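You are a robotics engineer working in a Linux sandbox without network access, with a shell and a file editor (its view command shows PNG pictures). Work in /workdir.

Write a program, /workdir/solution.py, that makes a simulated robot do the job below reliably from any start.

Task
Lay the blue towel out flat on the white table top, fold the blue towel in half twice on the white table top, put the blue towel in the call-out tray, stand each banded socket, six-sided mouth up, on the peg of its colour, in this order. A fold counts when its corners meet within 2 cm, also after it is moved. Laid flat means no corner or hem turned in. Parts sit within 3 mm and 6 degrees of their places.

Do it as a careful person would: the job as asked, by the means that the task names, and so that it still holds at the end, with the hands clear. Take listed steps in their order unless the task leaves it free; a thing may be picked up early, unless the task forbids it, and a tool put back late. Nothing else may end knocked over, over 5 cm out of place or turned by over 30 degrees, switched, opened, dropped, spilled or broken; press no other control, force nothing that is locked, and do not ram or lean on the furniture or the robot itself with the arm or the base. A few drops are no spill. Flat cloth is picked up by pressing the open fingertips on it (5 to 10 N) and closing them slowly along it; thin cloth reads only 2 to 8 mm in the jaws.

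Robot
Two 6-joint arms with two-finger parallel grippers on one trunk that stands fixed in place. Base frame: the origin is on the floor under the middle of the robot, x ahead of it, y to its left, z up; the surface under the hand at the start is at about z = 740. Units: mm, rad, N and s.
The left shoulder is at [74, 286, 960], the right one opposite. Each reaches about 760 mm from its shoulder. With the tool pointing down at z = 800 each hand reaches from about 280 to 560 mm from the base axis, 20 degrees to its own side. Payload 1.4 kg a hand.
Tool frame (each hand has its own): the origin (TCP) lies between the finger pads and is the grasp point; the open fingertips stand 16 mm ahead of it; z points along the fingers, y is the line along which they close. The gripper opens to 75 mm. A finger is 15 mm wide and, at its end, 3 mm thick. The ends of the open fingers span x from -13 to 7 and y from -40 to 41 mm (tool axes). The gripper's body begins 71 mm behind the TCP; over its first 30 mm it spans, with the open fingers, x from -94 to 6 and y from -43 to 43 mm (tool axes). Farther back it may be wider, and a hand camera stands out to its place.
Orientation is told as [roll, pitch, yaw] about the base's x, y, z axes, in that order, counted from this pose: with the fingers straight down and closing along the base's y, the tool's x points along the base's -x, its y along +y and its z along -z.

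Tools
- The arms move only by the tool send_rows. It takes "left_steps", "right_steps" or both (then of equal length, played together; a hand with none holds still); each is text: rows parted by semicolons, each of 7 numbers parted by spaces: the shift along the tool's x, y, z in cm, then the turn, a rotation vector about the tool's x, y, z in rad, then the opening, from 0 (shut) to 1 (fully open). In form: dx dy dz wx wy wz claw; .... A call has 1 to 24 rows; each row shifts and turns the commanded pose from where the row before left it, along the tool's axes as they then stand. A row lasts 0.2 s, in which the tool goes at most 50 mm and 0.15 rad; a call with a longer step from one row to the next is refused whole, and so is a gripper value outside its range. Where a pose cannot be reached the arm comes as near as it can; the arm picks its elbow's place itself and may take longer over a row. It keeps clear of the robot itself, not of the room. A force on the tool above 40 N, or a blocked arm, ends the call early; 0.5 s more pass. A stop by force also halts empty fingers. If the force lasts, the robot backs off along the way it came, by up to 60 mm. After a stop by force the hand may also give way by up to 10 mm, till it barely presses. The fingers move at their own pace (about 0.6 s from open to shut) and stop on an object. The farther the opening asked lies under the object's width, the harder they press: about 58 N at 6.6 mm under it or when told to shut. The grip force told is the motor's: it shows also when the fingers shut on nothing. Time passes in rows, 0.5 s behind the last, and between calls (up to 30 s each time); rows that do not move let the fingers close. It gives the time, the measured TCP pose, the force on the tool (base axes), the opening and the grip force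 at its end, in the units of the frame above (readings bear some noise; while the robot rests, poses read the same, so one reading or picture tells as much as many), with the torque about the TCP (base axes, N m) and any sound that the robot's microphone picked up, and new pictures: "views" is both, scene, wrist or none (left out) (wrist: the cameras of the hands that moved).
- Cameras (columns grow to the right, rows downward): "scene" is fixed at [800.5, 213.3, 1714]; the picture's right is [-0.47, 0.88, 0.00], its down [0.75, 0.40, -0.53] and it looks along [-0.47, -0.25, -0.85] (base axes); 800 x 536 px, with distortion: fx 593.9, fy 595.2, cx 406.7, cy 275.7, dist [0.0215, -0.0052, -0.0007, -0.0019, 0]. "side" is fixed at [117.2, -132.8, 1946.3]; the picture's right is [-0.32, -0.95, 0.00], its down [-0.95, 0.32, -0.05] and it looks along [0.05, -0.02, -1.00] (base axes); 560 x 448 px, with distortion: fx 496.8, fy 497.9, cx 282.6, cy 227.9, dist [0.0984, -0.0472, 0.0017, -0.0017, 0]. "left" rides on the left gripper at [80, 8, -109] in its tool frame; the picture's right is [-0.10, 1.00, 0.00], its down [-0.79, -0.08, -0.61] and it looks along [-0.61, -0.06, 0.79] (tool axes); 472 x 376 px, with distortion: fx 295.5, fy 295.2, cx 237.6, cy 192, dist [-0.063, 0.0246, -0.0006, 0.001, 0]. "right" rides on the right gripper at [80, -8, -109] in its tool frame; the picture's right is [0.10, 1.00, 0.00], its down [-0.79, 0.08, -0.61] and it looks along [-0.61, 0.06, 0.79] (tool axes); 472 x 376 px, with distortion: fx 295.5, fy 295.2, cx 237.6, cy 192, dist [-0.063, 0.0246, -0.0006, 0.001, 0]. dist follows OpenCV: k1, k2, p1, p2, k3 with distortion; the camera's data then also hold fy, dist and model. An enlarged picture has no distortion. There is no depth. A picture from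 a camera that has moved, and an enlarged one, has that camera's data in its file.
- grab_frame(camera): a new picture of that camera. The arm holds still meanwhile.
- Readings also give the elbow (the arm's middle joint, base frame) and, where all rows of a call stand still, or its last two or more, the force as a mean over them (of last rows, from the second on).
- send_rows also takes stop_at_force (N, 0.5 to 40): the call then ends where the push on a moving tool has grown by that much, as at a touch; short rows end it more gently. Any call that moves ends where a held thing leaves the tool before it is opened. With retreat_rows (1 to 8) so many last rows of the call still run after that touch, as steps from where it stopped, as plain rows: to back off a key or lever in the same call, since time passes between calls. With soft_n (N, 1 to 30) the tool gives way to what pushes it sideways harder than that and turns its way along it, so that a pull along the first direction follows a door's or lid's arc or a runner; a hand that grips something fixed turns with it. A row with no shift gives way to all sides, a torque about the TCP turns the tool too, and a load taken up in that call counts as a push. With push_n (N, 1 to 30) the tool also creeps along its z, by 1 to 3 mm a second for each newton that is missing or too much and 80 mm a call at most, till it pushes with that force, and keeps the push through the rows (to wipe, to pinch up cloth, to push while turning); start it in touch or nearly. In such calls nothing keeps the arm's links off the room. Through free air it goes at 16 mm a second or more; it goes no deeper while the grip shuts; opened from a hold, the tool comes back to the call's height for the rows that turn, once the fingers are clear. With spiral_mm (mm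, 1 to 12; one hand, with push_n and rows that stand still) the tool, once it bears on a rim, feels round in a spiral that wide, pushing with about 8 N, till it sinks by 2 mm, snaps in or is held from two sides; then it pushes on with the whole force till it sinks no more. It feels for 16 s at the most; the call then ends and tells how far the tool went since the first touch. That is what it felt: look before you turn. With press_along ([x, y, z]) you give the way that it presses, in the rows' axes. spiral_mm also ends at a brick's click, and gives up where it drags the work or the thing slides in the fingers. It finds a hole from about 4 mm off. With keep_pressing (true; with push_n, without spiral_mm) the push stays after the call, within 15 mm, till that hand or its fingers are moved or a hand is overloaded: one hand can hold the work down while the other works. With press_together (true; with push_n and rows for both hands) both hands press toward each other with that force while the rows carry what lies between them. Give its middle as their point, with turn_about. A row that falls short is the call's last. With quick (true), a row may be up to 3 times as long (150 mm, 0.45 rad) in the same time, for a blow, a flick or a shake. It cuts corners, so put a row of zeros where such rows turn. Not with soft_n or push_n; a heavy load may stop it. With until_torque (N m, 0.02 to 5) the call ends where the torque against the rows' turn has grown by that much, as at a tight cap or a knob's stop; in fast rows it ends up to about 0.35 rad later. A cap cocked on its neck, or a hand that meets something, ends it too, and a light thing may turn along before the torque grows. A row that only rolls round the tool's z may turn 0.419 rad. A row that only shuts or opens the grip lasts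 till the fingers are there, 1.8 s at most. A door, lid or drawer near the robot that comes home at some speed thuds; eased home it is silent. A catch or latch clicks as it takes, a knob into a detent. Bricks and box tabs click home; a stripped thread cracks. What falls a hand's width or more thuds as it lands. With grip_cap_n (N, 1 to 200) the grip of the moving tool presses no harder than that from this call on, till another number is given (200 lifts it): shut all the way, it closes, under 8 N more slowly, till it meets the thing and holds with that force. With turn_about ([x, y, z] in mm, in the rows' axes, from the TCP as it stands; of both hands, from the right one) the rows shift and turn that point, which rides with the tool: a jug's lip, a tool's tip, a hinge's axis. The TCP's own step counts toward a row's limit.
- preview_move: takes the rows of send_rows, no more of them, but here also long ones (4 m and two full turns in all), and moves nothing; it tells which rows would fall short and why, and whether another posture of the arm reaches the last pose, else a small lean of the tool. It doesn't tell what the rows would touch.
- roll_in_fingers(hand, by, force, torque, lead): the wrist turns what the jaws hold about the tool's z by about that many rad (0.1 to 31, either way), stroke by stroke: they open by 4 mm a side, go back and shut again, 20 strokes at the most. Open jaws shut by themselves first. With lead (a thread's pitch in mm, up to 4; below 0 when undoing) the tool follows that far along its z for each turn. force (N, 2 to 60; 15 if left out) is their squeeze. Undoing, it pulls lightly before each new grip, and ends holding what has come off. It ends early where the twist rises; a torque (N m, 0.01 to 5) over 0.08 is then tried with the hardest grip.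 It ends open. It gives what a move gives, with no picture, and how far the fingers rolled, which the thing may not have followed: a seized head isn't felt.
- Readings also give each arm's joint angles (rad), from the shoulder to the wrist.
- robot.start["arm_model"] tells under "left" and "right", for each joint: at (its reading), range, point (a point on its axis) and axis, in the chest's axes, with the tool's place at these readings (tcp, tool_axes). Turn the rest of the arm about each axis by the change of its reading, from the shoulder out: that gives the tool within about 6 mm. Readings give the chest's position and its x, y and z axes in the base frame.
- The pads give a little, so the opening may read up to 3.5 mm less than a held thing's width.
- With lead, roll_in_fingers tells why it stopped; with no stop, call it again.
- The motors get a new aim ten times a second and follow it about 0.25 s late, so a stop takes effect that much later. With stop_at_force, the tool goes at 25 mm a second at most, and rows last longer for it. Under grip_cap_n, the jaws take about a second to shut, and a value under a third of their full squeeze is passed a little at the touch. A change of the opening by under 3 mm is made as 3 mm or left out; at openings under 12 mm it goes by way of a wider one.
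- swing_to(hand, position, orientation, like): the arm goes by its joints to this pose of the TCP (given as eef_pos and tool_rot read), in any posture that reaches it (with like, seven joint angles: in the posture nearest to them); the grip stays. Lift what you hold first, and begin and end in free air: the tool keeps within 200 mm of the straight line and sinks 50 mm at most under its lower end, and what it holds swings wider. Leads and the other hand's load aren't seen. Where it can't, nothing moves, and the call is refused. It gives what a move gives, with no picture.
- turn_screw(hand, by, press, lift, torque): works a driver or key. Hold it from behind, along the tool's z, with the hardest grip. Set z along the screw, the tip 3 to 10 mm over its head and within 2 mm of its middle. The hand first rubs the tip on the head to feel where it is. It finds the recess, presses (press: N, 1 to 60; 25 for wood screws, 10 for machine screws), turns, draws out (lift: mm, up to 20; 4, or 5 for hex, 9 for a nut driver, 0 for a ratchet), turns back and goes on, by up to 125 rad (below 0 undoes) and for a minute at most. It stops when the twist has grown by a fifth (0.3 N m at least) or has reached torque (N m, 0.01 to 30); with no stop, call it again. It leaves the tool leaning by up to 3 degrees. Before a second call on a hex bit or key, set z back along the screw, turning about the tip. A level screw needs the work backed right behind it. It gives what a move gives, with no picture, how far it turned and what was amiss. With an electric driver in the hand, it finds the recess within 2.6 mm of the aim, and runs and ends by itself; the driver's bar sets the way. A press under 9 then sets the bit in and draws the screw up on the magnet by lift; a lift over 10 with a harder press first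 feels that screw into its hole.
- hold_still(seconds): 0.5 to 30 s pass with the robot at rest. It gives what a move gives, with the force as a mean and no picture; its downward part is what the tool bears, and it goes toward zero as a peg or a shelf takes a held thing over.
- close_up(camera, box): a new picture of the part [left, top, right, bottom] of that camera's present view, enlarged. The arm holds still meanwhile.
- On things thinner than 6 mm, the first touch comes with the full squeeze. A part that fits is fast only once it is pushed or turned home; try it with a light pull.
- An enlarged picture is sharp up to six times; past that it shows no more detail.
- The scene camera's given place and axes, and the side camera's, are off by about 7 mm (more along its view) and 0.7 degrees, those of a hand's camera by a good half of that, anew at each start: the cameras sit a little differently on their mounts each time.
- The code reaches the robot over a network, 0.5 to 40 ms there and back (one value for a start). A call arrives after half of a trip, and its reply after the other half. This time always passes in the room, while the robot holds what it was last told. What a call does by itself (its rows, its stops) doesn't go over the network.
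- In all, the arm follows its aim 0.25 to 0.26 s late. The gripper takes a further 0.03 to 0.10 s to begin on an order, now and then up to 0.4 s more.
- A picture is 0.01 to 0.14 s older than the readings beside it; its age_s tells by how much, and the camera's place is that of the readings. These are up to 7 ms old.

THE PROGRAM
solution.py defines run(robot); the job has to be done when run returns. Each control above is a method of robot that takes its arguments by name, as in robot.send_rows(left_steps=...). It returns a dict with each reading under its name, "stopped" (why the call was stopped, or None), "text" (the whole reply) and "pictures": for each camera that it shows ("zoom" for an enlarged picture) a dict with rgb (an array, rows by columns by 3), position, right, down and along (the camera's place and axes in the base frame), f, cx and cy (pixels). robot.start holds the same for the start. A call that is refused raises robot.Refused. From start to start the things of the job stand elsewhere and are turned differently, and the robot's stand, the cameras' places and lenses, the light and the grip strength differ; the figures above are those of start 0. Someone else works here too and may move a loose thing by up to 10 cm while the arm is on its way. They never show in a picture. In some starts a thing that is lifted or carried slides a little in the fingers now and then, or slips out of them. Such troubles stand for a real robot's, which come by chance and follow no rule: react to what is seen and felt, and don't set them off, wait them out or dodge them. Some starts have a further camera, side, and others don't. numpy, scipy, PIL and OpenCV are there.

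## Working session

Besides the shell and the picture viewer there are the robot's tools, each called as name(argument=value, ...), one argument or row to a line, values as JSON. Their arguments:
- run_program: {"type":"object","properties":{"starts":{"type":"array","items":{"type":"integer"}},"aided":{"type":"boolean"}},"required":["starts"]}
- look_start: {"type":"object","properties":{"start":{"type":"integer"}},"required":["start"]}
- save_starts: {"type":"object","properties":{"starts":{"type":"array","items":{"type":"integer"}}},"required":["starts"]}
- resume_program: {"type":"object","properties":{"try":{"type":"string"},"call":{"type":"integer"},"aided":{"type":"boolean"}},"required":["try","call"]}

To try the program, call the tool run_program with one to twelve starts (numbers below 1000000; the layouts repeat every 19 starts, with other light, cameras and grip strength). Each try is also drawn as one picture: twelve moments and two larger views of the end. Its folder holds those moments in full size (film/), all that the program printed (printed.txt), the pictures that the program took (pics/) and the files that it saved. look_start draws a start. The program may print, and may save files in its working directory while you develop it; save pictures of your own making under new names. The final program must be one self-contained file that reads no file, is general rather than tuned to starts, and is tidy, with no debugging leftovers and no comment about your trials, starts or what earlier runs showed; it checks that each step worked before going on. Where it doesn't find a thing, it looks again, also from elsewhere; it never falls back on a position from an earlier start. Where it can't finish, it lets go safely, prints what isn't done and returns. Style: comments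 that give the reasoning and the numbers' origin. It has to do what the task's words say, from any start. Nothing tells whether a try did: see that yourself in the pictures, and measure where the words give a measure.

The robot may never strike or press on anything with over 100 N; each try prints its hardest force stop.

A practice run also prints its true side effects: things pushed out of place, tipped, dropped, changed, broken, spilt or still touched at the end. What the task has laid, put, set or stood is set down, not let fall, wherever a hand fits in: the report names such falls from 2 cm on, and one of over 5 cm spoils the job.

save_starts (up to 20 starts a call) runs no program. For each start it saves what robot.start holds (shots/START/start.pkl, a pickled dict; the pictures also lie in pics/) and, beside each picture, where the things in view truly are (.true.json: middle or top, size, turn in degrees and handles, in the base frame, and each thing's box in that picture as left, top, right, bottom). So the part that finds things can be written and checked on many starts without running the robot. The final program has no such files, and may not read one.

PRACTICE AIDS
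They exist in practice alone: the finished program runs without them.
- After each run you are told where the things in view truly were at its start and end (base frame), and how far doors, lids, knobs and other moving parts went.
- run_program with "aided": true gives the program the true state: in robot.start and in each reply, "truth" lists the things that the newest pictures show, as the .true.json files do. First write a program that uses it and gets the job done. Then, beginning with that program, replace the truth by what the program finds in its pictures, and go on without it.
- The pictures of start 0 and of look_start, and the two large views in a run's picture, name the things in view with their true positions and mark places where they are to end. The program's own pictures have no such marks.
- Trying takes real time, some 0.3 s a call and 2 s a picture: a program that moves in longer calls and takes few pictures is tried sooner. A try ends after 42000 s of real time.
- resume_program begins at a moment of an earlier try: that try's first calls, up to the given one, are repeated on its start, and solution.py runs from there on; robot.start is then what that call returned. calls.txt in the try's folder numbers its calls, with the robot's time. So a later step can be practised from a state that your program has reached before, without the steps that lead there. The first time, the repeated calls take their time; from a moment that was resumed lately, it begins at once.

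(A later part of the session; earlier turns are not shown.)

```bash
cd /workdir && cat src/64_fold.py; cat dev/p47.py dev/p46.py dev/p32.py; cat dev/r10.py
```

```text
# ----------------------------------------------------------------------------------------------
# Planning the folds and the way into the tray
# ----------------------------------------------------------------------------------------------

PACKET_LONG, PACKET_WIDE = TOWEL_LONG / 2, TOWEL_SHORT / 2
# Outlines of a well-folded towel, as measured: folded once, folded twice, and lying in the bay, 4 mm nearer to the cameras.
STRIP, PACKET, PACKET_IN_BAY = (434.0, 145.0), (217.0, 151.0), (222.0, 152.0)
END_INSET = 22.0  # from the short hems to the pinches of the first fold
HALF_DROP = (TOWEL_SHORT - PINCH_OPENING) / 2  # how far the halves hang under these pinches
CREASE_GRIP, CREASE_OPENING = (25.0, 7.5), 45.0  # for the second fold: from the short hem and from the first crease
# The second fold's half circle: degrees, height, tilt, and what is added to the radius. It starts slack, so that the
# cloth buckles and is not dragged. It ends high, as the whole weight of the upper half would draw the lower one along.
PAGE_TURN = ((20, 60, 0.0, -8), (35, 60, 0.2, -8), (50, 50, 0.4, -8), *((angle, 45, 0.4, 0) for angle in range(65, 141, 15)),
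             (155, 55, 0.4, 0), (169, 55, 0.4, 2), (174.5, 35, 0.4, 2), (177.5, 15, 0.4, 3))
SPINE_OPENING, SPINE_DEEP = 36.0, 13.0  # from some 20 mm on, the inner finger pleats the top layer and draws it off the others
TRAILER = 110.0  # from the grip on the spine to the middle of what drags on the table
SCOOP_LEANS = (0.0, 0.1, -0.1, 0.2, -0.2, 0.3, -0.3, 0.4, -0.4, 0.5, 0.6)


def scoop_axes(yaw, lean, facing, layers, opening):
    """Tilted so that the outer fingertip runs on the table while the inner one bears on the layers."""
    return trailing(aim(yaw, lean), facing, layers / max(opening, 11.5))


class Bed:
    """Where the folded towel lies: from the first crease's left end, `along` that crease and `out` to the hems."""

    def __init__(self, corner, along, length=TOWEL_LONG):
        self.corner, self.along, self.out, self.length = at_height(corner, TABLE_Z), along, np.cross(UP, along), length

    def place(self, along, out, up=0.0):
        return self.corner + along * self.along + out * self.out + up * UP


class FoldPlans:
    """The hands' ways for a bed. Each plan comes with its strain: about the radians by which the arms'
    reach keeps the hands off their best poses, and infinity where there is no way."""

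    def __init__(self, shop):
        self.shop, self.rig = shop, shop.rig

    def best_bed(self):
        """The bed on which all three steps strain least. Swinging the hanging towel round would shift its halves."""
        shop, choices = self.shop, []
        for out, side, turn in product(range(45, 130, 15), range(-160, 50, 20), (-0.15, 0, 0.15)):
            bed = Bed(shop.lane.place(out, side), rot(turn * UP) @ shop.lane.side)
            corner = np.array([toward(angle) for angle in np.radians(np.arange(30, 151, 10))]) * np.hypot(PACKET_LONG + 10, PACKET_WIDE)
            swept = np.array([bed.place(along, out) for along in np.linspace(-10, TOWEL_LONG + 10, 9) for out in (-5, 60, 120, 190)]
                             + [bed.place(PACKET_LONG + along, out) for along, out, _ in corner])
            if shop.gap(swept).min() > 15 and shop.edge.depth(swept).min() > 10:
                choices.append((self.first_fold(bed)[0] + abs(turn) + abs(side) / 1000, bed))
        best = (np.inf, None)
        for strain, bed in sorted(choices, key=lambda choice: choice[0]):
            strain += self.page_turn(Bed(bed.place(0, -12), bed.along))[0] if strain < best[0] else 0  # the crease may land this much nearer
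            strain += self.into_tray(Bed(bed.place(PACKET_LONG, 0), bed.along))[0] if strain < best[0] else 0
            best = min(best, (strain, bed), key=lambda choice: choice[0])
        if best[1] is None:
            raise GiveUp('there is no place on the table where the hands can fold the towel')
        log('bed', '%.2f' % best[0], fmt(best[1].corner), '%.0f' % np.degrees(heading(best[1].along)))
        return best[1]

    def first_fold(self, bed, leans=(0.4, 0.2)):
        """Strain and poses that lower the hanging halves and draw them toward the robot, crease first.

        The fingers trail where the arm needs that for its reach.
        """
        paths, strain = {}, 0.0
        for hand, along, lean in zip(HANDS, (END_INSET, TOWEL_LONG - END_INSET), leans):
            paths[hand], R = [], aim(heading(bed.along), lean)
            for out, up in ((190, HALF_DROP + 37), (186, HALF_DROP + 12), (136, HALF_DROP - 16), (36, 24), (16, SET_DOWN + 2)):
                tip = bed.place(along, out, up)
                trail = next((t for t in np.arange(0, 0.9, 0.1) if self.rig.room(hand, tip, trailing(R, -bed.out, t)) > 0.05), None)
                if trail is None:
                    return np.inf, None
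                paths[hand].append((tip, trailing(R, -bed.out, trail)))
                strain += trail / 6
        return strain, paths

    @staticmethod
    def half_circle(bed, lean):
        """Poses that lead the crease's left end round its middle to the right end. The fingers lean only at the start."""
        poses = []
        for angle, up, tilt, more in PAGE_TURN:
            spoke = rot(-np.radians(angle) * UP) @ -bed.along
            tip = bed.place(bed.length / 2, 0, up) + (bed.length / 2 - CREASE_GRIP[0] + more) * spoke
            poses.append((tip, trailing(aim(heading(spoke), lean * max(1 - angle / 140, 0)), np.cross(spoke, UP), tilt)))
        return poses

    def page_turn(self, bed):
        """Strain, and the right hand's lean at the crease's left end."""
        for lean in SCOOP_LEANS:
            scoop = [(bed.place(*CREASE_GRIP, up), scoop_axes(heading(-bed.along), lean, -bed.out, 3, CREASE_OPENING)) for up in (0, 30, 60, 100)]
            if all(self.rig.room('right', *pose) > 0.08 for pose in scoop + self.half_circle(bed, lean)):
                return 2 * abs(lean), lean
        return np.inf, None

    def drag_way(self, packet):
        """The fingers' way with the spine, from the packet's left end over the tray's near rim into the bay.

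        The packet follows like a trailer. Lists the fingers' place and the packet's heading.
        """
        forward, step = self.shop.into_bay(), 10.0
        # The way keeps to the left, the first crease's side, so that the loose corners stay off the bay's wall.
        wall = at_height(self.shop.rail.place(BAY_CENTRE) - BAY_HALF[1] * forward + 8 * np.cross(UP, forward), TABLE_Z)
        tip, course = packet.place(SPINE_DEEP + 15, PACKET_WIDE / 2), heading(-packet.along)
        tail, way, last = tip + TRAILER * packet.along, [], PACKET_LONG - SPINE_DEEP + 20
        while (tip - wall) @ forward < last and len(way) < 150:
            ahead = wall + ((tip - wall) @ forward + 70) * forward
            course += np.clip(wrap(heading(ahead - tip) - course), -step / 80, step / 80)
            tip = tip + step * toward(course)
            tail = tip - TRAILER * unit(tip - tail)
            # The rim is 28 mm high, and the spine droops beside the fingers.
            up = np.interp((tip - wall) @ forward, [-110, -45, 20, 90, last - 20, last], [28, 48, 56, 52, 42, 26])
            way.append((tip + up * UP, heading(tip - tail)))
        return way[::-1][::4][::-1]

    def into_tray(self, packet):
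        """Strain, hand, spot and yaw and lean for the scoop, and poses into the bay."""
        rig, shop, way, best = self.rig, self.shop, self.drag_way(packet), (np.inf, None, None, None)
        tails = np.array([tip - TRAILER * toward(course) for tip, course in way])
        crossing = np.abs(shop.rail.tray_gap(tails) - 60).argmin()
        strain = 2 * abs(wrap(way[crossing][1] - heading(shop.into_bay()))) + sum(dist(tails, place).min() < 115 for place in shop.sockets.values())
        spot, facing = packet.place(SPINE_DEEP - SPINE_OPENING / 2, PACKET_WIDE / 2), -packet.along
        for hand, turn in product(HANDS, (-np.pi / 2, np.pi / 2)):
            yaw = heading(facing) + turn
            for lean in SCOOP_LEANS:
                first, last = (scoop_axes(yaw, lean, facing, 4, opening) for opening in (SPINE_OPENING, 0))
                if min(rig.room(hand, spot, first), rig.room(hand, spot + 120 * UP, first), rig.room(hand, spot - 45 * facing, last)) > 0.06:
                    steps = [self.drawing(hand, tip, course, turn) for tip, course in way]
                    best = min(best, (strain + 2 * abs(lean) + max(off for off, _ in steps), hand, (spot, yaw, lean), [pose for _, pose in steps]),
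                               key=lambda choice: choice[0])
                    break
        return best

    def drawing(self, hand, tip, course, turn):
        """Strain and pose of a hand that draws the packet. It leans outward and lags in its turn as its reach needs."""
        tipping = np.cross(unit(at_height(tip - SHOULDER[hand], 0)), UP)
        for lean, lag in sorted(product(np.arange(0, 1.25, 0.1), np.arange(-0.6, 0.61, 0.15)), key=lambda off: np.abs(off).sum()):
            R = rot(tipping * lean) @ trailing(aim(course + turn + lag), toward(course), 0.3)
            if self.rig.room(hand, tip, R, 0) > 0.05:
                return lean + abs(lag), (tip, R)
        return np.inf, None


# ----------------------------------------------------------------------------------------------
# Folding the towel and putting it in the tray
# ----------------------------------------------------------------------------------------------

class Towel(Laying):
    def __init__(self, shop):
        super().__init__(shop)
        self.plans = FoldPlans(shop)
        self.along = shop.lane.side  # the way that the towel's long hems run
        self.retries = 0

    def fold_into_tray(self):
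        """Takes the towel from state to state. A step that has left it as it lay is tried again;
        if that does not help, or if a step has spoilt it, it is laid out anew."""
        steps = self.fold_lengthwise, self.fold_across, self.put_in_tray
        states = (self.is_flat,
                  lambda outline: self.is_folded(outline, STRIP),
                  lambda outline: self.is_folded(outline, PACKET),
                  self.is_in_tray)
        outline, done = self.lay_out(False), 0
        while done < len(steps):
            made = steps[done](outline)
            self.put_down()
            outline = self.survey()[0]
            log('STEP', done, made); fold_data(self, done + made)
            if made and states[done + 1](outline):
                done, self.retries = done + 1, 0
            elif self.retries < 2 and states[done](outline):
                self.retries += 1
            else:
                outline, done, self.retries = self.lay_out(True), 0, 0

    def fold_lengthwise(self, outline):
        """Both hands pinch the towel along its middle and lift it: the ridge becomes the crease,
        and the halves hang corner to corner. Then it is laid on the table again."""
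        rig, bed = self.rig, self.plans.best_bed()
        box = outline.rectangle(self.lane.side)
        ends = np.array([box[0] + box[3], box[1] + box[2]]) / 2
        along = unit(ends[1] - ends[0])
        spots = ends + np.outer([END_INSET, -END_INSET], along)
        # A hand keeps one lean all the way, so as not to wring the crease.
        leans = [[lean for lean in np.arange(0, 0.81, 0.05) if all(rig.room(hand, spot + up * UP, aim(heading(along), lean)) > 0.06 for up in (0, 90))]
                 for hand, spot in zip(HANDS, spots)]
        strain, leans = min(((self.plans.first_fold(bed, pair)[0] + sum(pair), pair) for pair in product(*leans)), default=(np.inf, None))
        log('fold1', strain, leans)
        grips = strain < np.inf and self.aim_at(outline, {hand: (spot, aim(heading(along), lean)) for hand, spot, lean in zip(HANDS, spots, leans)}, 100)
        if not (grips and self.close_on(grips)):
            return False
        if not self.carry({hand: [(at_height(rig.tip(hand), CLOTH_Z + HALF_DROP + 40), rig.axes(hand))] for hand in HANDS}, speed=100):
            return False
        spare = dist(*spots) - (TOWEL_LONG - 2 * END_INSET)
        paths = self.plans.first_fold(bed, leans)[1]
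        paths['right'] = [(tip + spare * bed.along, R) for tip, R in paths['right']]
        if not self.carry(paths, speed=100):
            return False
        self.let_go(HANDS, -bed.out)
        self.middle, self.along = bed.place(TOWEL_LONG / 2, PACKET_WIDE / 2), bed.along
        return True

    def bed_of(self, outline):
        """Set by the far corners, so that a fold across the bed's middle brings these together."""
        box = outline.rectangle(self.along)
        along = unit(box[2] - box[3])
        return Bed(box[0], along, (box[2] + box[3] - 2 * box[0]) @ along)

    def scoop(self, hand, spot, yaw, lean, facing, layers, opening):
        """Takes all layers at a folded edge: the inner finger pins them while the outer one runs under them
        from the bare table. The hand follows by half of the jaws' stroke, which keeps the inner finger at rest."""
        def motion(a, b):
            before, after = (scoop_axes(yaw, lean, facing, layers, gap) for gap in (a, b))
            return np.r_[(b - a) / 2 * facing, rotvec(after @ before.T)]

        return self.close_on({hand: (spot, scoop_axes(yaw, lean, facing, layers, opening))}, opening, 7.5, 2.0 * layers, motion=motion)

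    def fold_across(self, outline):
        """The right hand scoops up the crease at the left end, and turns that half over like a page.

        The crease is stiff and leads the rest of the half round with it, so the layers stay as they lie.
        The hand's own camera first finds both of the crease's ends.
        """
        seen = self.bed_of(outline)
        lean, ends = self.plans.page_turn(seen)[1], []
        log('fold2', fmt(seen.corner), '%.0f' % np.degrees(heading(seen.along)), lean, '%.0f' % seen.length)
        if lean is None:
            return False
        for along, R in ((seen.length - CREASE_GRIP[0], trailing(aim(heading(seen.along)), -seen.out, 0.2)),
                         (CREASE_GRIP[0], scoop_axes(heading(-seen.along), lean, -seen.out, 3, CREASE_OPENING))):
            exact = self.aim_at(outline, {'right': (seen.place(along, CREASE_GRIP[1]), R)}, 120)
            if exact is None:
                return False
            ends.append(exact['right'][0])
        along = unit(ends[0] - ends[1])
        bed = Bed(Bed(ends[1], along).place(*np.negative(CREASE_GRIP)), along, dist(*ends) + 2 * CREASE_GRIP[0])
        if not self.scoop('right', ends[1], heading(-along), lean, -bed.out, 3, CREASE_OPENING):
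            return False
        snap(self, 'scooped', seen)
        poses = self.plans.half_circle(bed, lean)
        if not (self.carry({'right': poses[:-2]}, speed=80) and self.carry({'right': poses[-2:]}, speed=SLOW)):
            return False
        snap(self, 'turned')
        self.let_go(['right'], -bed.out, 34.0)
        self.middle, self.along = bed.place(1.5 * PACKET_LONG, PACKET_WIDE / 2), bed.along
        return True

    def put_in_tray(self, outline):
        """Scoops up the packet's spine and draws it over the rim. The rest stays flat, so the layers keep their places."""
        rig = self.rig
        self.shop.follow_tray()
        packet, forward = self.bed_of(outline), self.shop.into_bay()
        _, hand, grip, poses = self.plans.into_tray(packet)
        log('into tray', hand, '%.2f' % _, grip and grip[2])
        if hand is None:
            return False
        spot, yaw, lean = grip
        spot = spot + 3 * self.retries * packet.along  # a spine that got away is taken deeper
        exact = self.aim_at(outline, {hand: (spot, scoop_axes(yaw, lean, -packet.along, 4, SPINE_OPENING))}, 120)
        if not (exact and self.scoop(hand, exact[hand][0], yaw, lean, -packet.along, 4, SPINE_OPENING)):
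            return False
        snap(self, 'scooped')
        if not self.carry({hand: poses}, speed=80):
            return False
        snap(self, 'dragged')
        R = rig.axes(hand)
        ahead = 25 * R[:, 1] * np.sign(R[:, 1] @ forward)
        rig.jaws[hand] = 50.0  # the outer finger makes way for the spine to unroll, and must not sink in doing so
        rig.shift(hand, at_height(ahead, abs(ahead[2])), speed=SLOW, rest=2)
        rig.shift(hand, 20 * UP - 50 * R[:, 2], speed=SLOW)
        self.middle, self.along = poses[-1][0] - 70 * forward, -forward
        return True

    def is_folded(self, outline, size):
        """Layers that miss each other by the task's 20 mm make a side 10 mm too long. A corner that is turned in
        leaves the outline blunt, or shows as a line on the layers under it."""
        box = outline.rectangle(self.along)
        over = dist(box, np.roll(box, -1, 0)) - np.tile(size, 2)
        blunt = dist(box[:, None], outline.rim).min(1)
        log('folded? over', fmt(over), 'blunt', fmt(blunt), 'area %.3f' % (outline.area / np.prod(size)), 'line %.3f' % outline.sharpest_line(box[2]))
        return np.abs(over).max() < 8.5 and blunt.max() < 16 and outline.area < 1.07 * np.prod(size) and outline.sharpest_line(box[2]) < 0.033

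    def is_in_tray(self, outline):
        self.shop.follow_tray()
        rail = self.shop.rail
        beyond = (np.abs(rail.local(outline.rim) - BAY_CENTRE)[:, :2] - BAY_HALF).max()
        log('beyond the bay %.0f' % beyond)
        return self.is_folded(outline, PACKET_IN_BAY) and beyond < 8
def see(t, what):
    rig = t.rig; c = rig.tip('left')
    rig.look('left')
    print(what, Dbg.n, fmt(c), 'o%.1f' % rig.opening('left'), 'top', Dbg.truth['blue towel']['top_z'], fmt(true_corners(False)[[0, 3]]), loud=True)
@guarded
def run(robot):
    rig, shop, q = restore(robot); t = Towel(shop); lane = shop.lane
    if q['mode'] == 'strip':
        rows = {}
        for hand in HANDS:
            R = rig.axes(hand); axis = R.T @ np.cross(UP, lane.out)
            rows[hand] = [np.r_[0, 0, 0, 0.05 * axis, 56 / 75]] * 4 + [np.r_[R.T @ (-2.4 * lane.out) / 10, 0, 0, 0, (56 + 4.75 * k) / 75] for k in range(1, 5)] + [np.r_[np.zeros(6), 1]] * 2
        rig.jaws.update(left=75.0, right=75.0); rig.send(rows, **t.pressing(HANDS, WIPE_FORCE))
        print('tilt', [round(float((rig.axes(h)[:, 1] * np.sign(rig.axes(h)[:, 1] @ lane.out))[2]), 2) for h in HANDS], loud=True)
        see(t, 'stripped')
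    if q['mode'] == 'axial':
        rig.move({hand: [(rig.tip(hand) + by, rig.axes(hand)) for by in (-25 * rig.axes(hand)[:, 2], -70 * rig.axes(hand)[:, 2] + 20 * lane.out)] for hand in HANDS}, speed=120)
    elif q['mode'] == 'jerk':
        rig.send({hand: [np.r_[rig.axes(hand).T @ (90 * UP + 15 * lane.out) / 10, 0, 0, 0, 56 / 75]] for hand in HANDS}, quick=True)
    elif q['mode'] == 'flutter':
        rig.shift(HANDS, 15 * UP); rig.set_jaws(HANDS, [30, 30, 75, 75, 30, 30, 75, 75]); rig.shift(HANDS, 45 * UP + 20 * lane.out)
    else:
        rig.move({hand: [(rig.tip(hand) + by, rig.axes(hand)) for by in (20 * UP, 60 * UP + 20 * lane.out)] for hand in HANDS}, speed=120)
    see(t, 'lifted')
_run = run
_T = Towel.__init__
def _dT(self, shop):
    save_state(shop.rig, Dbg.cal, edge=vars(shop.edge), lane=vars(shop.lane), sockets=shop.sockets); print('towel begins at', Dbg.n, 't%.0f' % shop.rig.reply['clock'], 'lane', fmt(shop.lane.origin), fmt(shop.lane.out, 2), shop.lane.depth)
    Dbg.verbose = True; Dbg.shop = shop; _T(self, shop)
Towel.__init__ = _dT
_L = Laying.lay_out
def _dL(self, anew):
    o = _L(self, anew); metrics('flat', self); return o
Laying.lay_out = _dL
STOP_AT = 1400
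_oot = Shop.out_of_time
Shop.out_of_time = lambda self, share=1.0: share > 0.6 and self.rig.reply['clock'] > STOP_AT
Sockets.stand_all = lambda self: []
@guarded
def run(robot):
    if round(float(robot.start['pictures']['scene']['position'][0]), 1) in [833.1, 693.9, 1014.3]:
        robot.start['pictures'].pop('side', None); print('NO SIDE', loud=True)
    _run(robot); Dbg.rig.look('scene')
    print('RES end t%.0f' % Dbg.rig.reply['clock'], 'wall %.0f' % (time.time() - Dbg.t0), loud=True)
_run = run
_T = Towel.__init__
def _dT(self, shop):
    save_state(shop.rig, Dbg.cal, edge=vars(shop.edge), lane=vars(shop.lane), sockets=shop.sockets); print('towel begins at', Dbg.n, 't%.0f' % shop.rig.reply['clock'], 'lane', fmt(shop.lane.origin), fmt(shop.lane.out, 2), shop.lane.depth)
    Dbg.verbose = True; Dbg.shop = shop; _T(self, shop)
Towel.__init__ = _dT
_L = Laying.lay_out
def _dL(self, anew):
    o = _L(self, anew); metrics('flat', self); return o
Laying.lay_out = _dL
@guarded
def run(robot):
    global TIME_LIMIT
    TIME_LIMIT = 3600
    if round(float(robot.start['pictures']['scene']['position'][0]), 1) in [833.1, 693.9, 1014.3]:
        robot.start['pictures'].pop('side', None); print('NO SIDE', 'side' in robot.start['pictures'], loud=True)
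    _run(robot); Dbg.rig.look('scene')
    print('RES end t%.0f' % Dbg.rig.reply['clock'], 'cpu %.0f' % time.process_time(), 'wall %.0f' % (time.time() - Dbg.t0), loud=True)
from off import *
out = []
for name, rows, im, m in pickle.load(open('../tmp/any.pkl', 'rb')):
    if not rows: continue
    old = max(rows, key=lambda r: r['trust'] + r['far'] / 300 - r['cost'] / 200); new = max(rows, key=lambda r: eval(sys.argv[1]))
    px = lambda p: (int((p[1] - m[1]) / 2.1 + 133), int((p[0] - m[0]) / 2.1 + 80)); im = im.copy()
    cv2.circle(im, px(old['spot']), 4, (255, 0, 0), 1); cv2.circle(im, px(new['spot']), 11, (255, 255, 0), 1); cv2.line(im, px(new['spot']), px(new['p']), (255, 255, 0))
    cv2.putText(im, '%s t%.1f r%.0f off%.0f' % (name, new['trust'], 1000 * new['rough'], new['off']), (3, 154), 0, .42, (200, 0, 0), 1); out.append(im)
while len(out) % 6: out.append(out[0] * 0)
save('a.png', np.vstack([np.hstack(out[k:k + 6]) for k in range(0, len(out), 6)]))
```

```bash
cd /workdir && cat dev/r9.py dev/r6.py dev/debug.py dev/q.py; cat src/20_view.py
```

```text
"""corner candidates before each A-round"""
from off import *
import re
data = []
for d in sorted(glob.glob('/workdir/runs/131_start*') + glob.glob('/workdir/runs/124_start3[057]')):
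    run = d.split('/')[-1]
    if run[9:] in ('40', '42', '47'): continue
    L = open(d + '/log.txt').read().split('\n'); V = views(run); rig, shop, st = rig_of(run); done = set()
    rig.pose = lambda h: rig.parked(h); t = Laying(shop)
    for l in L:
        if l.startswith('survey at'): n = int(l.split()[2])
        if l.startswith('lowest') and n not in done:
            done.add(n); vs = [V[j] for j in (n, n - 1) if j in V and V[j].name in ('scene', 'side')]
            if not vs: continue
            c = vs[0].d['corners']; t.middle = at_height(c.mean(0), 742); O = [o for o in t.outlines_in(vs, 440) if t.in_full_view(o)]
            if not O: continue
            o = O[0]; P = o.plan.points(); slope = ndimage.gaussian_gradient_magnitude(np.log(10 + np.nan_to_num(o.view.sample(P))[..., 2]), 1.5); rows = []
            for k in t.likely_corners(O):
                g = t.plan_pinch(o, 'right', k.point, heading(k.point - o.middle) + np.pi / 2)
                if g: rows.append(dict(p=k.point, trust=k.trust, far=dist(k.point, o.middle), cost=g[0], spot=g[2], off=dist(c, k.point).min(), z=c[dist(c, k.point).argmin(), 2], rough=np.percentile(slope[(o.depths > 7) & (dist(P, g[2]) < 45)], 97)))
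            y, x = np.meshgrid(np.arange(-133, 133) * 2.1, np.arange(-80, 80) * 2.1)
            data.append((run[9:] + ':%d' % n, rows, np.nan_to_num(o.view.sample(o.middle + np.stack([x, y, 0 * x], -1))).astype(np.uint8), o.middle))
pickle.dump(data, open('../tmp/any.pkl', 'wb')); print(len(data))
"""outward lays: hanging corners relative to the hands, and where the near corners came to lie against the outline"""
import sys, glob, re, pickle, numpy as np
for run in sys.argv[1:]:
  for d in sorted(glob.glob('/workdir/runs/%s_start*' % run)):
    L = open(d + '/log.txt').read().split('\n'); lane = pickle.load(open(d + '/state.pkl', 'rb'))['lane']; A = np.array([lane['out'], lane['side'], [0, 0, 1]])
    loc = lambda p: (np.array(p, float) - lane['origin']) @ A.T; f = lambda a: ','.join('%.0f' % v for v in a)
    cur = None; tips = {}; out = []; prev = '-'
    for i, l in enumerate(L):
        if l.startswith('  #'):
            for h, p, o in re.findall(r'([lr]) (\[[-\d,]+\]) F\S+ o([\d.]+)', l): tips[h] = loc(eval(p))
        m = re.search(r'towel (\[\[\S+\]\])', l)
        if m: c = loc(eval(m.group(1)))
        if l.startswith('lowest'): prev = 'A'; cur = None
        if cur and l.startswith('near hem'):
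            e = loc(eval(l.split()[2])); out.append(cur + '%s(%s)' % (f(e[:, 0]), f(np.linalg.norm(c[order] - e, axis=1)))); cur = None
        if l.startswith('LAY'):
            cur = None
            if l.split()[1] == 'outward' and l.split()[2] not in ('None', 'False'):
                a, b = (int(np.linalg.norm(c - tips[h], axis=1).argmin()) for h in 'lr'); order = [a ^ 1, b ^ 1]
                cur = '%s%d[%s]' % (prev, order[0], f(c[order, 0] - tips['l'][0]))
            prev = l.split()[1][0]
    print(d.split('start')[1], 'd%d' % lane['depth'], ' '.join(out))


# ---- dev only ----
import time, pickle
from itertools import islice
from scipy.optimize import linear_sum_assignment
np.set_printoptions(suppress=True, linewidth=200)
def fmt(a, n=0):
    a = np.round(np.asarray(a, float), n)
    return str((a.astype(int) if n == 0 else a).tolist()).replace(' ', '')
import builtins
_log = open('log.txt', 'w') if __name__ != 'offline' else None
def print(*a, loud=False, **k):
    builtins.print(*a, file=_log, flush=True, **k)
    if loud: builtins.print(*a, **k)
log = print
class Dbg:
    cal = None
    truth = {}; n = 0; verbose = True; views = []; t0 = time.time(); rig = None
_call = Rig.call
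def _dcall(self, control, **a):
    t = time.time(); r = _call(self, control, **a); Dbg.n += 1; Dbg.rig = self
    for th in r.get('truth') or []:
        Dbg.truth[th['name'] + ('_bay' if th['name'] == 'call-out tray' and 'top' in th else '')] = th
    if control == 'send_rows' and (Dbg.verbose or r['stopped']):
        hs = [h for h in HANDS if h + '_steps' in a]
        print('  #%d t%.0f' % (Dbg.n, r['clock']), 'r%d' % (a[hs[0] + '_steps'].count(';') + 1), ' | '.join('%s %s F%s o%.1f g%.0f' % (h[0], fmt(self.tip(h)), fmt(r[h + '_force']), r[h + '_opening'], r[h + '_gripper_force']) for h in hs), (r['stopped'] or '')[:110])
    return r
Rig.call = _dcall
def _keep(f):
    def g(self, name, *a):
        v = f(self, name, *a)
        Dbg.views.append(dict(n=Dbg.n, name=name, p=v.p, R=v.R, pic={k: x for k, x in v.picture.items() if k != 'rgb'}, poses={h: self.pose(h) for h in HANDS}, truth=dict(Dbg.truth), corners=true_corners(False) if Dbg.cal and Dbg.cal.rail and 'call-out tray_bay' in Dbg.truth else None, opening={h: self.opening(h) for h in HANDS}))
        v.n = Dbg.n; cv2.imwrite('v%03d_%s.jpg' % (Dbg.n, name), v.rgb[..., ::-1], [cv2.IMWRITE_JPEG_QUALITY, 93, cv2.IMWRITE_JPEG_SAMPLING_FACTOR, cv2.IMWRITE_JPEG_SAMPLING_FACTOR_444])
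        pickle.dump(Dbg.views, open('views.pkl', 'wb'))
        return v
    return g
Rig.look = _keep(Rig.look); Rig.look_at = _keep(Rig.look_at)
def true_corners(show=True):
    t = Dbg.truth.get('blue towel')
    if t is None: return None
    c = mine(t['own_corners'])
    if show: print('     towel', fmt(c), t['lies_open'], 'top', t['top_z'], 'apart', fmt(sorted(np.linalg.norm(c[i] - c[j]) for i in range(4) for j in range(i)), 0)[1:-1].split(',')[1::4])
    return c
def mine(p):
    T = Dbg.truth['call-out tray_bay']; Q = rot([0, 0, np.radians(T['yaw'] + 90)])
    return Dbg.cal.rail.place((np.asarray(p, float) - T['top']) @ Q + BAY_CENTRE)
_ci = Calibration.__init__
def _dci(self, rig):
    _ci(self, rig); Dbg.cal = self
    for th in rig.robot.start.get('truth') or []:
        Dbg.truth[th['name'] + ('_bay' if th['name'] == 'call-out tray' and 'top' in th else '')] = th
Calibration.__init__ = _dci
def save_state(rig, cal, **more):
    pickle.dump(dict(arms={h: (a.error, a.mount) for h, a in rig.arms.items()}, fixed={n: (v.picture, v.p, v.R) for n, v in rig.fixed.items()},
        lenses={n: v.picture for n, v in rig.lenses.items()}, rail=(*cal.rail.origin[:2], cal.rail.yaw), truth=Dbg.truth, **more), open('state.pkl', 'wb'))
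def load_state(robot, path, n=0):
    s = pickle.load(open(path, 'rb'))
    rig = Rig.__new__(Rig); rig.robot = robot; rig.reply = robot.start; rig.arms = {}; rig.at_rest = False
    for h in HANDS:
        a = Arm.__new__(Arm); a.hand = h; a.error, a.mount = s['arms'][h]; rig.arms[h] = a
    rig.fixed = {n: View(*v) for n, v in s['fixed'].items()}; rig.lenses = {n: View(p) for n, p in s['lenses'].items()}
    if 'left_opening' in robot.start:
        rig.jaws = {h: 0.0 if robot.start[h + '_gripper_force'] > 3 else min(75.0, robot.start[h + '_opening']) for h in HANDS}
    Dbg.truth.update(s.get('truth', {})); cal = Calibration(rig); cal.rail = Rail(*s['rail']); Dbg.n = n; Dbg.rig = rig
    pickle.dump(s, open('state.pkl', 'wb'))
    return rig, cal, s
def restore(robot):
    """Claims the first queued experiment whose moment matches the clock."""
    import glob, os
    for f in sorted(glob.glob('/workdir/tmp/queue/*.pkl')):
        q = pickle.load(open(f, 'rb'))
        t = float(open('/workdir/runs/%s/calls.txt' % q['run']).read().split('\n')[q['call'] - 1].split()[1])
        if abs(t - robot.start['clock']) < 0.11:
            try: os.rename(f, f + '.done')
            except OSError: continue
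            break
    else: raise SystemExit('nothing queued')
    rig, cal, s = load_state(robot, '/workdir/runs/%s/state.pkl' % q['run'], q['call'])
    shop = Shop.__new__(Shop); shop.rig, shop.rail = rig, cal.rail; rig.ground = shop.ground
    shop.edge = TableEdge.__new__(TableEdge); vars(shop.edge).update(s['edge'])
    shop.lane = Lane.__new__(Lane); vars(shop.lane).update(s['lane']); shop.sockets = {COLOURS.index(k) if isinstance(k, str) else k: p for k, p in s['sockets'].items()}; shop.bay_filling = 0.0
    print('EXP', q, loud=True); Q.update(q)
    return rig, shop, q
def true_sockets(): return {COLOURS.index(k.split()[0]): mine(t['centre']) for k, t in Dbg.truth.items() if 'socket' in k}
def check_sockets(s):
    if not Dbg.truth: return
    T = true_sockets()
    print('   err', ' '.join('%s %s t%d' % (COLOURS[k][:3], fmt(s.places[k] - T[k]) if k in s.places else 'MISSING', Dbg.truth[COLOURS[k] + ' banded socket']['tilt']) for k in T if k not in s.places or np.linalg.norm(s.places[k] - T[k]) > 5 or Dbg.truth[COLOURS[k] + ' banded socket']['tilt'] > 5))
def check_one(k, centre):
    if Dbg.truth: print('   true', fmt(true_sockets()[k] - centre, 1), 't%d' % Dbg.truth[COLOURS[k] + ' banded socket']['tilt'], '#%d' % Dbg.n)
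def check_held(k, move):
    if Dbg.truth: print('   would end off by', fmt(true_sockets()[k] + move - Dbg.cal.rail.place(PEGS[k]) - 15 * UP, 1))
_sv = Cloth.survey
def _dsv(self, **k):
    o = _sv(self, **k); print('survey at', Dbg.n, len(o)); true_corners(); return o
Cloth.survey = _dsv
Q = {}
def snap(t, what, bed=None):
    rig = t.rig; c = np.mean([rig.tip(h) for h in HANDS if t.holds(h)] or [t.middle], 0)
    rig.look_at('scene', [at_height(c, z) + (x, y, 0) for x in (-150, 150) for y in (-200, 200) for z in (740, 880)])
    Dbg.bed = bed = bed or getattr(Dbg, 'bed', None); c = true_corners(False)
    if bed is None or c is None: print('SNAP', what, Dbg.n, end=''); return true_corners()
    A = np.array([bed.along, bed.out, UP]); f = lambda p: fmt((p - bed.corner) @ A.T)
    print('SNAP', what, Dbg.n, f(c), ' '.join('%s%s o%.1f' % (h[0], f(rig.tip(h)), rig.opening(h)) for h in HANDS if dist(rig.tip(h), rig.parked(h)[0]) > 40), 'gap %.0f' % rig.arm_gap({}), loud=Q.get('loud', False))
def guarded(f):
    import traceback
    def g(robot):
        try: f(robot)
        except Exception: traceback.print_exc(file=_log); print('CRASH', ' '.join(traceback.format_exc().split('\n')[-5:])[-300:], loud=True)
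    return g
def metrics(what, t):
    c = true_corners(False)
    if c is None: return print('RES %-6s' % what, 't%.0f #%d' % (t.rig.reply['clock'], Dbg.n), loud=True)
    D = np.linalg.norm(c[:, None] - c, axis=-1)
    print('RES %-6s' % what, 't%.0f #%d' % (t.rig.reply['clock'], Dbg.n), 'open', Dbg.truth['blue towel']['lies_open'], 'd01 %.0f d23 %.0f d03 %.0f d12 %.0f d02 %.0f d13 %.0f' % (D[0, 1], D[2, 3], D[0, 3], D[1, 2], D[0, 2], D[1, 3]))
    return D
def fold_data(t, state):
    metrics('state%d' % state, t); rig = t.rig
    if state >= 2 and Dbg.truth and Q.get('data'):
        for name in rig.fixed: rig.look_at(name, [t.middle + (x, y, 0) for x in (-150, 150) for y in (-150, 150)])
        c = true_corners(False)
        if np.ptp(c, axis=0).max() < 60:
            c = c.mean(0); hand = min(HANDS, key=lambda h: dist(c, SHOULDER[h])); yaw = heading(c - SHOULDER[hand])
            rig.move({hand: rig.way_to(hand, *rig.within_reach(hand, c + 90 * UP + 20 * toward(yaw), aim(yaw, 0.3)))}, speed=240, rest=1)
            rig.look_at(hand, c + 60 * BOX); rig.park()
        print('fold data till', Dbg.n)

_mosaic = mosaic
def mosaic(plan, pieces):
    v = _mosaic(plan, pieces); cv2.imwrite('m%04d.jpg' % Dbg.n, np.nan_to_num(v.rgb)[..., ::-1].astype(np.uint8)); return v
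"""q.py RUN CALL "k=v,..." ... : queue experiments"""
import sys, pickle, time
for i, a in enumerate(sys.argv[3:] or ['']):
    pickle.dump(dict(run=sys.argv[1], call=int(sys.argv[2]), **eval('dict(%s)' % a)), open('/workdir/tmp/queue/%.3f_%d.pkl' % (time.time(), i), 'wb'))


# ----------------------------------------------------------------------------------------------
# Pictures
# ----------------------------------------------------------------------------------------------

class View:
    """A picture with its lens and its camera's pose (the reported one, unless another is given)."""

    def __init__(self, picture, p=None, R=None):
        self.picture = picture
        self.rgb = picture['rgb']
        self.size = np.array(self.rgb.shape[1::-1])
        self.focal = np.array([picture['f'], picture.get('fy', picture['f'])])
        self.centre = np.array([picture['cx'], picture['cy']])
        self.lens = np.asarray(picture.get('dist', np.zeros(5)), float)
        if R is None:
            p = np.array(picture['position'], float)
            R = Rotation.from_matrix(np.stack([picture[k] for k in ('right', 'down', 'along')], 1)).as_matrix()
        self.p, self.R = p, R

    def moved(self, step, about):
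        """The same picture as if taken from a pose shifted by step[:3] and turned by step[3:]."""
        Q = rot(step[3:])
        return View(self.picture, about + Q @ (self.p - about) + step[:3], Q @ self.R)

    def pixels(self, points):
        d = (np.asarray(points, float) - self.p) @ self.R
        z = np.maximum(d[..., 2], 1.0)
        x, y = d[..., 0] / z, d[..., 1] / z
        if self.lens.any():
            k1, k2, p1, p2, _ = self.lens
            r2 = np.minimum(x * x + y * y, 1.5)  # the polynomial folds back far outside the picture
            k = 1 + k1 * r2 + k2 * r2 * r2
            x, y = x * k + 2 * p1 * x * y + p2 * (r2 + 2 * x * x), y * k + p1 * (r2 + 2 * y * y) + 2 * p2 * x * y
        return np.stack([x, y], -1) * self.focal + self.centre

    def shows(self, points, border=0):
        uv = self.pixels(points)
        return ((uv >= border) & (uv <= self.size - 1 - border)).all(-1)

    def rays(self, pixels):
        xy = (np.asarray(pixels, float) - self.centre) / self.focal
        if self.lens.any():
            xy = cv2.undistortPoints(xy.reshape(-1, 1, 2), np.eye(3), self.lens).reshape(xy.shape)
        return np.concatenate([xy, np.ones_like(xy[..., :1])], -1) @ self.R.T

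    def sample(self, points, image=None):
        """The image's values (colours, unless another image is given) at points; NaN outside."""
        uv = self.pixels(points).astype(np.float32)
        count = uv.size // 2
        grid = np.pad(uv.reshape(-1, 2), ((0, 1000 - count % 1000), (0, 0))).reshape(-1, 1000, 2)  # remap wants a picture's shape
        image = np.asarray(self.rgb if image is None else image, np.float32)
        out = cv2.remap(image, grid, None, cv2.INTER_LINEAR, borderValue=(np.nan,) * 4)
        return out.reshape((-1,) + image.shape[2:])[:count].reshape(uv.shape[:-1] + image.shape[2:])


class Plan:
    """A square grid on a level plane, for pictures resampled as seen from straight above."""

    def __init__(self, centre, half, cell):
        self.cell = cell
        self.count = int(2 * half / cell) + 1
        self.origin = np.asarray(centre, float) - [half, half, 0]

    def points(self):
        steps = np.arange(self.count) * self.cell
        x, y = np.meshgrid(steps, steps)
        return self.origin + np.stack([x, y, np.zeros_like(x)], -1)

    def place(self, cells):
        return at_height(np.asarray(cells, float) * self.cell + self.origin[:2], self.origin[2])

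    def cells(self, points):
        return (np.asarray(points, float)[..., :2] - self.origin[:2]) / self.cell


def mosaic(plan, pieces):
    """Pieces together (view, which of the plan's points it shows) into the view of a camera high over the plan.

    Each piece fades out toward its borders, so that no seam passes for an edge. What none shows is NaN.
    """
    points, middle, height = plan.points(), (plan.count - 1) / 2, 1200.0
    weights = [cv2.distanceTransform(np.uint8(shown), cv2.DIST_L2, 3)[..., None] ** 2 for _, shown in pieces]
    colours = sum(weight * np.nan_to_num(view.sample(points)) for weight, (view, _) in zip(weights, pieces))
    rgb = colours / np.where(sum(weights) > 0, sum(weights), np.nan)
    return View(dict(rgb=rgb[::-1], f=height / plan.cell, cx=middle, cy=middle), plan.place([middle, middle]) + height * UP, np.diag([1.0, -1.0, -1.0]))
```

```bash
cd /workdir/dev && ls -t | head -20; grep -l runs_under *.py; cat r8.py r7.py 2>/dev/null | head -80
```

```text
r10.py
r9.py
r8.py
core.py
r7.py
r6.py
r5.py
r4.py
p47.py
c4.py
r3.py
c3.py
r2.py
r1.py
smoke.py
p46.py
off.py
debug.py
p32.py
p45.py
core.py
r8.py
from off import *
top = '30:529 35:832 40:255 50:180 50:246 50:310 50:375 57:633 66:286 81:314 37:223 50:651 81:102 60:103 40:185 50:86'.split()
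for run, n, vs, rail in pickle.load(open('../tmp/diag.pkl', 'rb')):
    name = '%s:%d' % (run[9:], n); print(name, 'B' if name in top else 'under', end=' ')
    for v in vs:
        held, other = v.d['poses']['left'][0], v.d['poses']['right'][0]; o = Outline(v, (held + other) / 2 + [100, 0, 0], 440, rail.covers)
        core.log = lambda *a: print(a[2], end=' ')
        for c in o.corners() if o.found else []:
            if 0.75 < np.linalg.norm(c.point - held) / TOWEL_LONG < 1.03 and dist(c.point, other) > 150:
                print('|', v.name[:2], '%.2f' % o.hem_evidence(c.point, held), end=' '); print('U' if o.runs_under(c.point, held) else 'b', end=' ')
    print()
"""first surveys under a diagonal: evidence for both hems"""
from off import *
import re
cases = []
for d in sorted(glob.glob('/workdir/runs/131_start*') + glob.glob('/workdir/runs/124_start3[057]')):
    run = d.split('/')[-1]; L = open(d + '/log.txt').read().split('\n'); V = None; k = 0
    for l in L:
        if l.startswith('lowest'): k = 0
        if l.startswith('survey at'): n = int(l.split()[2])
        if l.startswith('hem ends'):
            k += 1
            if k == 1 and len(l) > 12:
                V = V or views(run); cases.append((run, n, [V[j] for j in (n - 1, n) if j in V and V[j].name in ('scene', 'side')], rig_of(run)[1].rail))
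pickle.dump(cases, open('../tmp/diag.pkl', 'wb'))
out = []
for run, n, vs, rail in cases:
    v = vs[-1]; m = (v.d['poses']['left'][0] + v.d['poses']['right'][0]) / 2; y, x = np.meshgrid(np.arange(-133, 133) * 1.6, np.arange(-15, 165) * 1.6)
    top = np.nan_to_num(v.sample(at_height(m, 743) + np.stack([x, y, 0 * x], -1))); b = top[..., 2]; top = top + 4 * (b - ndimage.gaussian_filter(b, 4))[..., None]
    top = np.clip(top, 0, 255).astype(np.uint8); cv2.putText(top, '%s:%d' % (run[9:], n), (5, 172), 0, .5, (255, 0, 0), 1); out.append(top)
while len(out) % 6: out.append(out[0] * 0)
save('a.png', np.vstack([np.hstack(out[k:k + 6]) for k in range(0, len(out), 6)])); print(len(cases))
```

```bash
cd /workdir/dev && python3 r8.py
```

```text
30:88 under | sc 0.44 0.0001 0.0027 U | sc 0.48 0.0001 0.0027 U | si 0.44 0.0007 0.0034 U | si 0.49 0.0007 0.0034 U 
30:529 B | sc 0.92 0.0276 0.0007 b | si 0.75 0.0165 0.0006 b 
35:183 under | sc 0.31 -0.0000 0.0014 U | si 0.58 0.0010 0.0014 U 
35:360 under | sc 0.87 0.0002 0.0010 U | si 0.70 0.0006 0.0010 U 
35:832 B | sc 0.89 0.0484 0.0004 b | si 0.63 0.0026 0.0006 b | si 0.44 b 
35:1156 under | sc 0.47 0.0002 0.0039 U | sc 0.44 0.0002 0.0039 U | si 0.63 0.0007 0.0046 U | si 0.62 0.0007 0.0046 U 
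37:223 B | sc 0.99 0.0247 0.0007 b | si 0.84 0.0011 0.0005 b 
37:432 under | sc 0.28 0.0007 0.0027 U | si 0.19 0.0005 0.0014 U 
37:828 under | sc 0.38 0.0005 0.0020 U | si 0.35 0.0008 0.0023 U 
40:185 B | sc 0.96 0.0069 0.0114 U 
40:255 B | sc 0.83 0.0070 0.0010 b | sc 0.79 0.0070 0.0010 b 
42:95 under | sc 0.22 0.0016 0.0013 b 
50:86 B | sc 0.66 0.0008 0.0012 U 
50:180 B | si 0.74 0.0078 0.0006 b 
50:246 B | si 0.68 0.0020 0.0002 b 
50:310 B | si 0.75 0.0043 0.0009 b 
50:375 B | si 0.79 0.0053 0.0014 b 
50:538 under | si 0.75 0.0004 0.0054 U 
50:651 B | si 0.94 b 
57:633 B | sc 0.95 0.0180 0.0003 b | si 0.59 0.0033 0.0005 b 
60:103 B | sc 0.98 b | si 0.99 b | si 0.64 0.0038 0.0010 b 
66:286 B | sc 0.84 0.0266 0.0007 b | si 0.81 0.0040 0.0008 b 
71:177 under | sc 0.83 0.0009 0.0127 U | si 0.78 0.0039 0.0042 U 
81:102 B | sc 0.97 b | si 0.82 b 
81:314 B | sc 0.87 0.0237 0.0019 b | si 0.85 0.0093 0.0003 b 
83:232 under | sc 0.49 0.0003 0.0063 U | si 0.49 0.0003 0.0120 U 
83:533 under | sc 0.59 -0.0001 0.0032 U | si 0.58 0.0004 0.0078 U | si 0.58 0.0004 0.0078 U 
89:97 under | sc 0.36 0.0009 0.0086 U | si 0.37 0.0018 0.0015 b 
```

```bash
cd /workdir && ls runs | tail -30; ls runs/124_start34 | head; grep -n "park(" src/*.py | cut -c1-150; nproc; df -h /workdir | tail -1
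```

```text
128_start47
129_start42
130_start40
130_start42
130_start47
130_start50
130_start57
130_start58
130_start60
130_start62
130_start63
130_start66
130_start67
130_start71
131_start40
131_start42
131_start47
131_start50
131_start57
131_start60
131_start66
131_start71
131_start72
131_start81
131_start83
131_start89
132_start89
133_start89
134_start89
135_start89
calls.txt
film.png
log.txt
printed.txt
solution.py
state.pkl
views.pkl
src/30_rig.py:241:    def park(self, hands=HANDS):
src/40_rail.py:158:        self.rig.park()
src/40_rail.py:174:                self.rig.park()
src/40_rail.py:235:        rig.park([hand])
src/60_towel.py:29:            rig.park()
src/60_towel.py:67:        rig.park([hand])
src/60_towel.py:227:        rig.park([hand for hand in HANDS if hand not in hands])
src/62_lay.py:120:        rig.park([hand])
src/62_lay.py:241:                rig.park(['right'])
src/72_sockets.py:46:        self.rig.park([other for other in HANDS if other != hand])
src/72_sockets.py:50:        self.rig.park()
src/80_job.py:80:    rig.park()
2
/dev/vda        252G  3.2G   78G   4% /
```

```bash
cd /workdir && grep -n "LAY\|survey at\|towel \[\[" runs/124_start34/log.txt | tail -12 | cut -c1-220; tail -22 runs/124_start34/log.txt | cut -c1-200
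```

```text
174:survey at 173 2
175:     towel [[343,-2,869],[250,-168,742],[552,-448,741],[327,-333,743]] 0.43 top 876.0 apart ['229', '509']
180:LAY outward None
183:survey at 180 1
184:     towel [[231,2,745],[220,-164,742],[555,-402,741],[317,-319,743]] 0.47 top 765.0 apart ['183', '518']
207:     towel [[419,-152,1435],[476,-139,1250],[425,-234,1083],[408,-103,1206]] 0.09 top 1512.0 apart ['181', '361']
213:     towel [[289,-404,1059],[410,-229,973],[346,2,1087],[345,-182,903]] 0.2 top 1188.0 apart ['230', '412']
216:survey at 221 2
217:     towel [[179,-424,756],[401,-278,746],[245,-11,750],[477,-187,746]] 0.47 top 848.0 apart ['266', '418']
224:survey at 228 2
225:     towel [[471,-374,741],[420,-159,742],[338,-25,827],[319,-164,747]] 0.29 top 931.0 apart ['162', '384']
230:LAY outward None
     towel [[289,-404,1059],[410,-229,973],[346,2,1087],[345,-182,903]] 0.2 top 1188.0 apart ['230', '412']
  #218 t426 r24 l [376,-19,858] F[4,-4,0] o15.5 g51 | r [379,-414,856] F[4,0,0] o2.1 g53 
  #219 t428 r7 l [244,-20,765] F[0,1,2] o15.5 g50 | r [237,-420,763] F[2,-1,-1] o2.1 g53 
survey at 221 2
     towel [[179,-424,756],[401,-278,746],[245,-11,750],[477,-187,746]] 0.47 top 848.0 apart ['266', '418']
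hem ends 
  #222 t430 r9 l [211,-25,1029] F[-1,2,0] o15.3 g51 | r [209,-393,1032] F[0,2,-2] o2.1 g53 
  #223 t435 r18 l [346,-26,845] F[0,0,1] o15.5 g51 | r [515,-345,764] F[-8,0,1] o2.1 g53 
  #224 t436 r2 r [515,-345,764] F[1,0,-1] o47.7 g0 
  #225 t437 r3 r [515,-346,812] F[-2,1,-2] o47.7 g0 
  #226 t442 r20 r [52,-561,950] F[1,-4,1] o74.8 g0 
survey at 228 2
     towel [[471,-374,741],[420,-159,742],[338,-25,827],[319,-164,747]] 0.29 top 931.0 apart ['162', '384']
hem ends 
  #229 t444 r6 l [266,-8,758] F[1,-2,0] o15.3 g51 
  #230 t445 r2 l [265,-7,757] F[2,-3,-1] o48.4 g0 
  #231 t446 r3 l [265,-7,806] F[0,0,-3] o48.4 g0 
LAY outward None
  #232 t452 r24 l [185,489,936] F[2,2,1] o75.0 g0 
  #233 t453 r6 l [53,558,951] F[0,-4,-3] o75.0 g0 
Not done: the towel is not folded in the tray, and the sockets are not on their pegs (the towel was not found).
RES end t453 cpu 80 wall 1652
```

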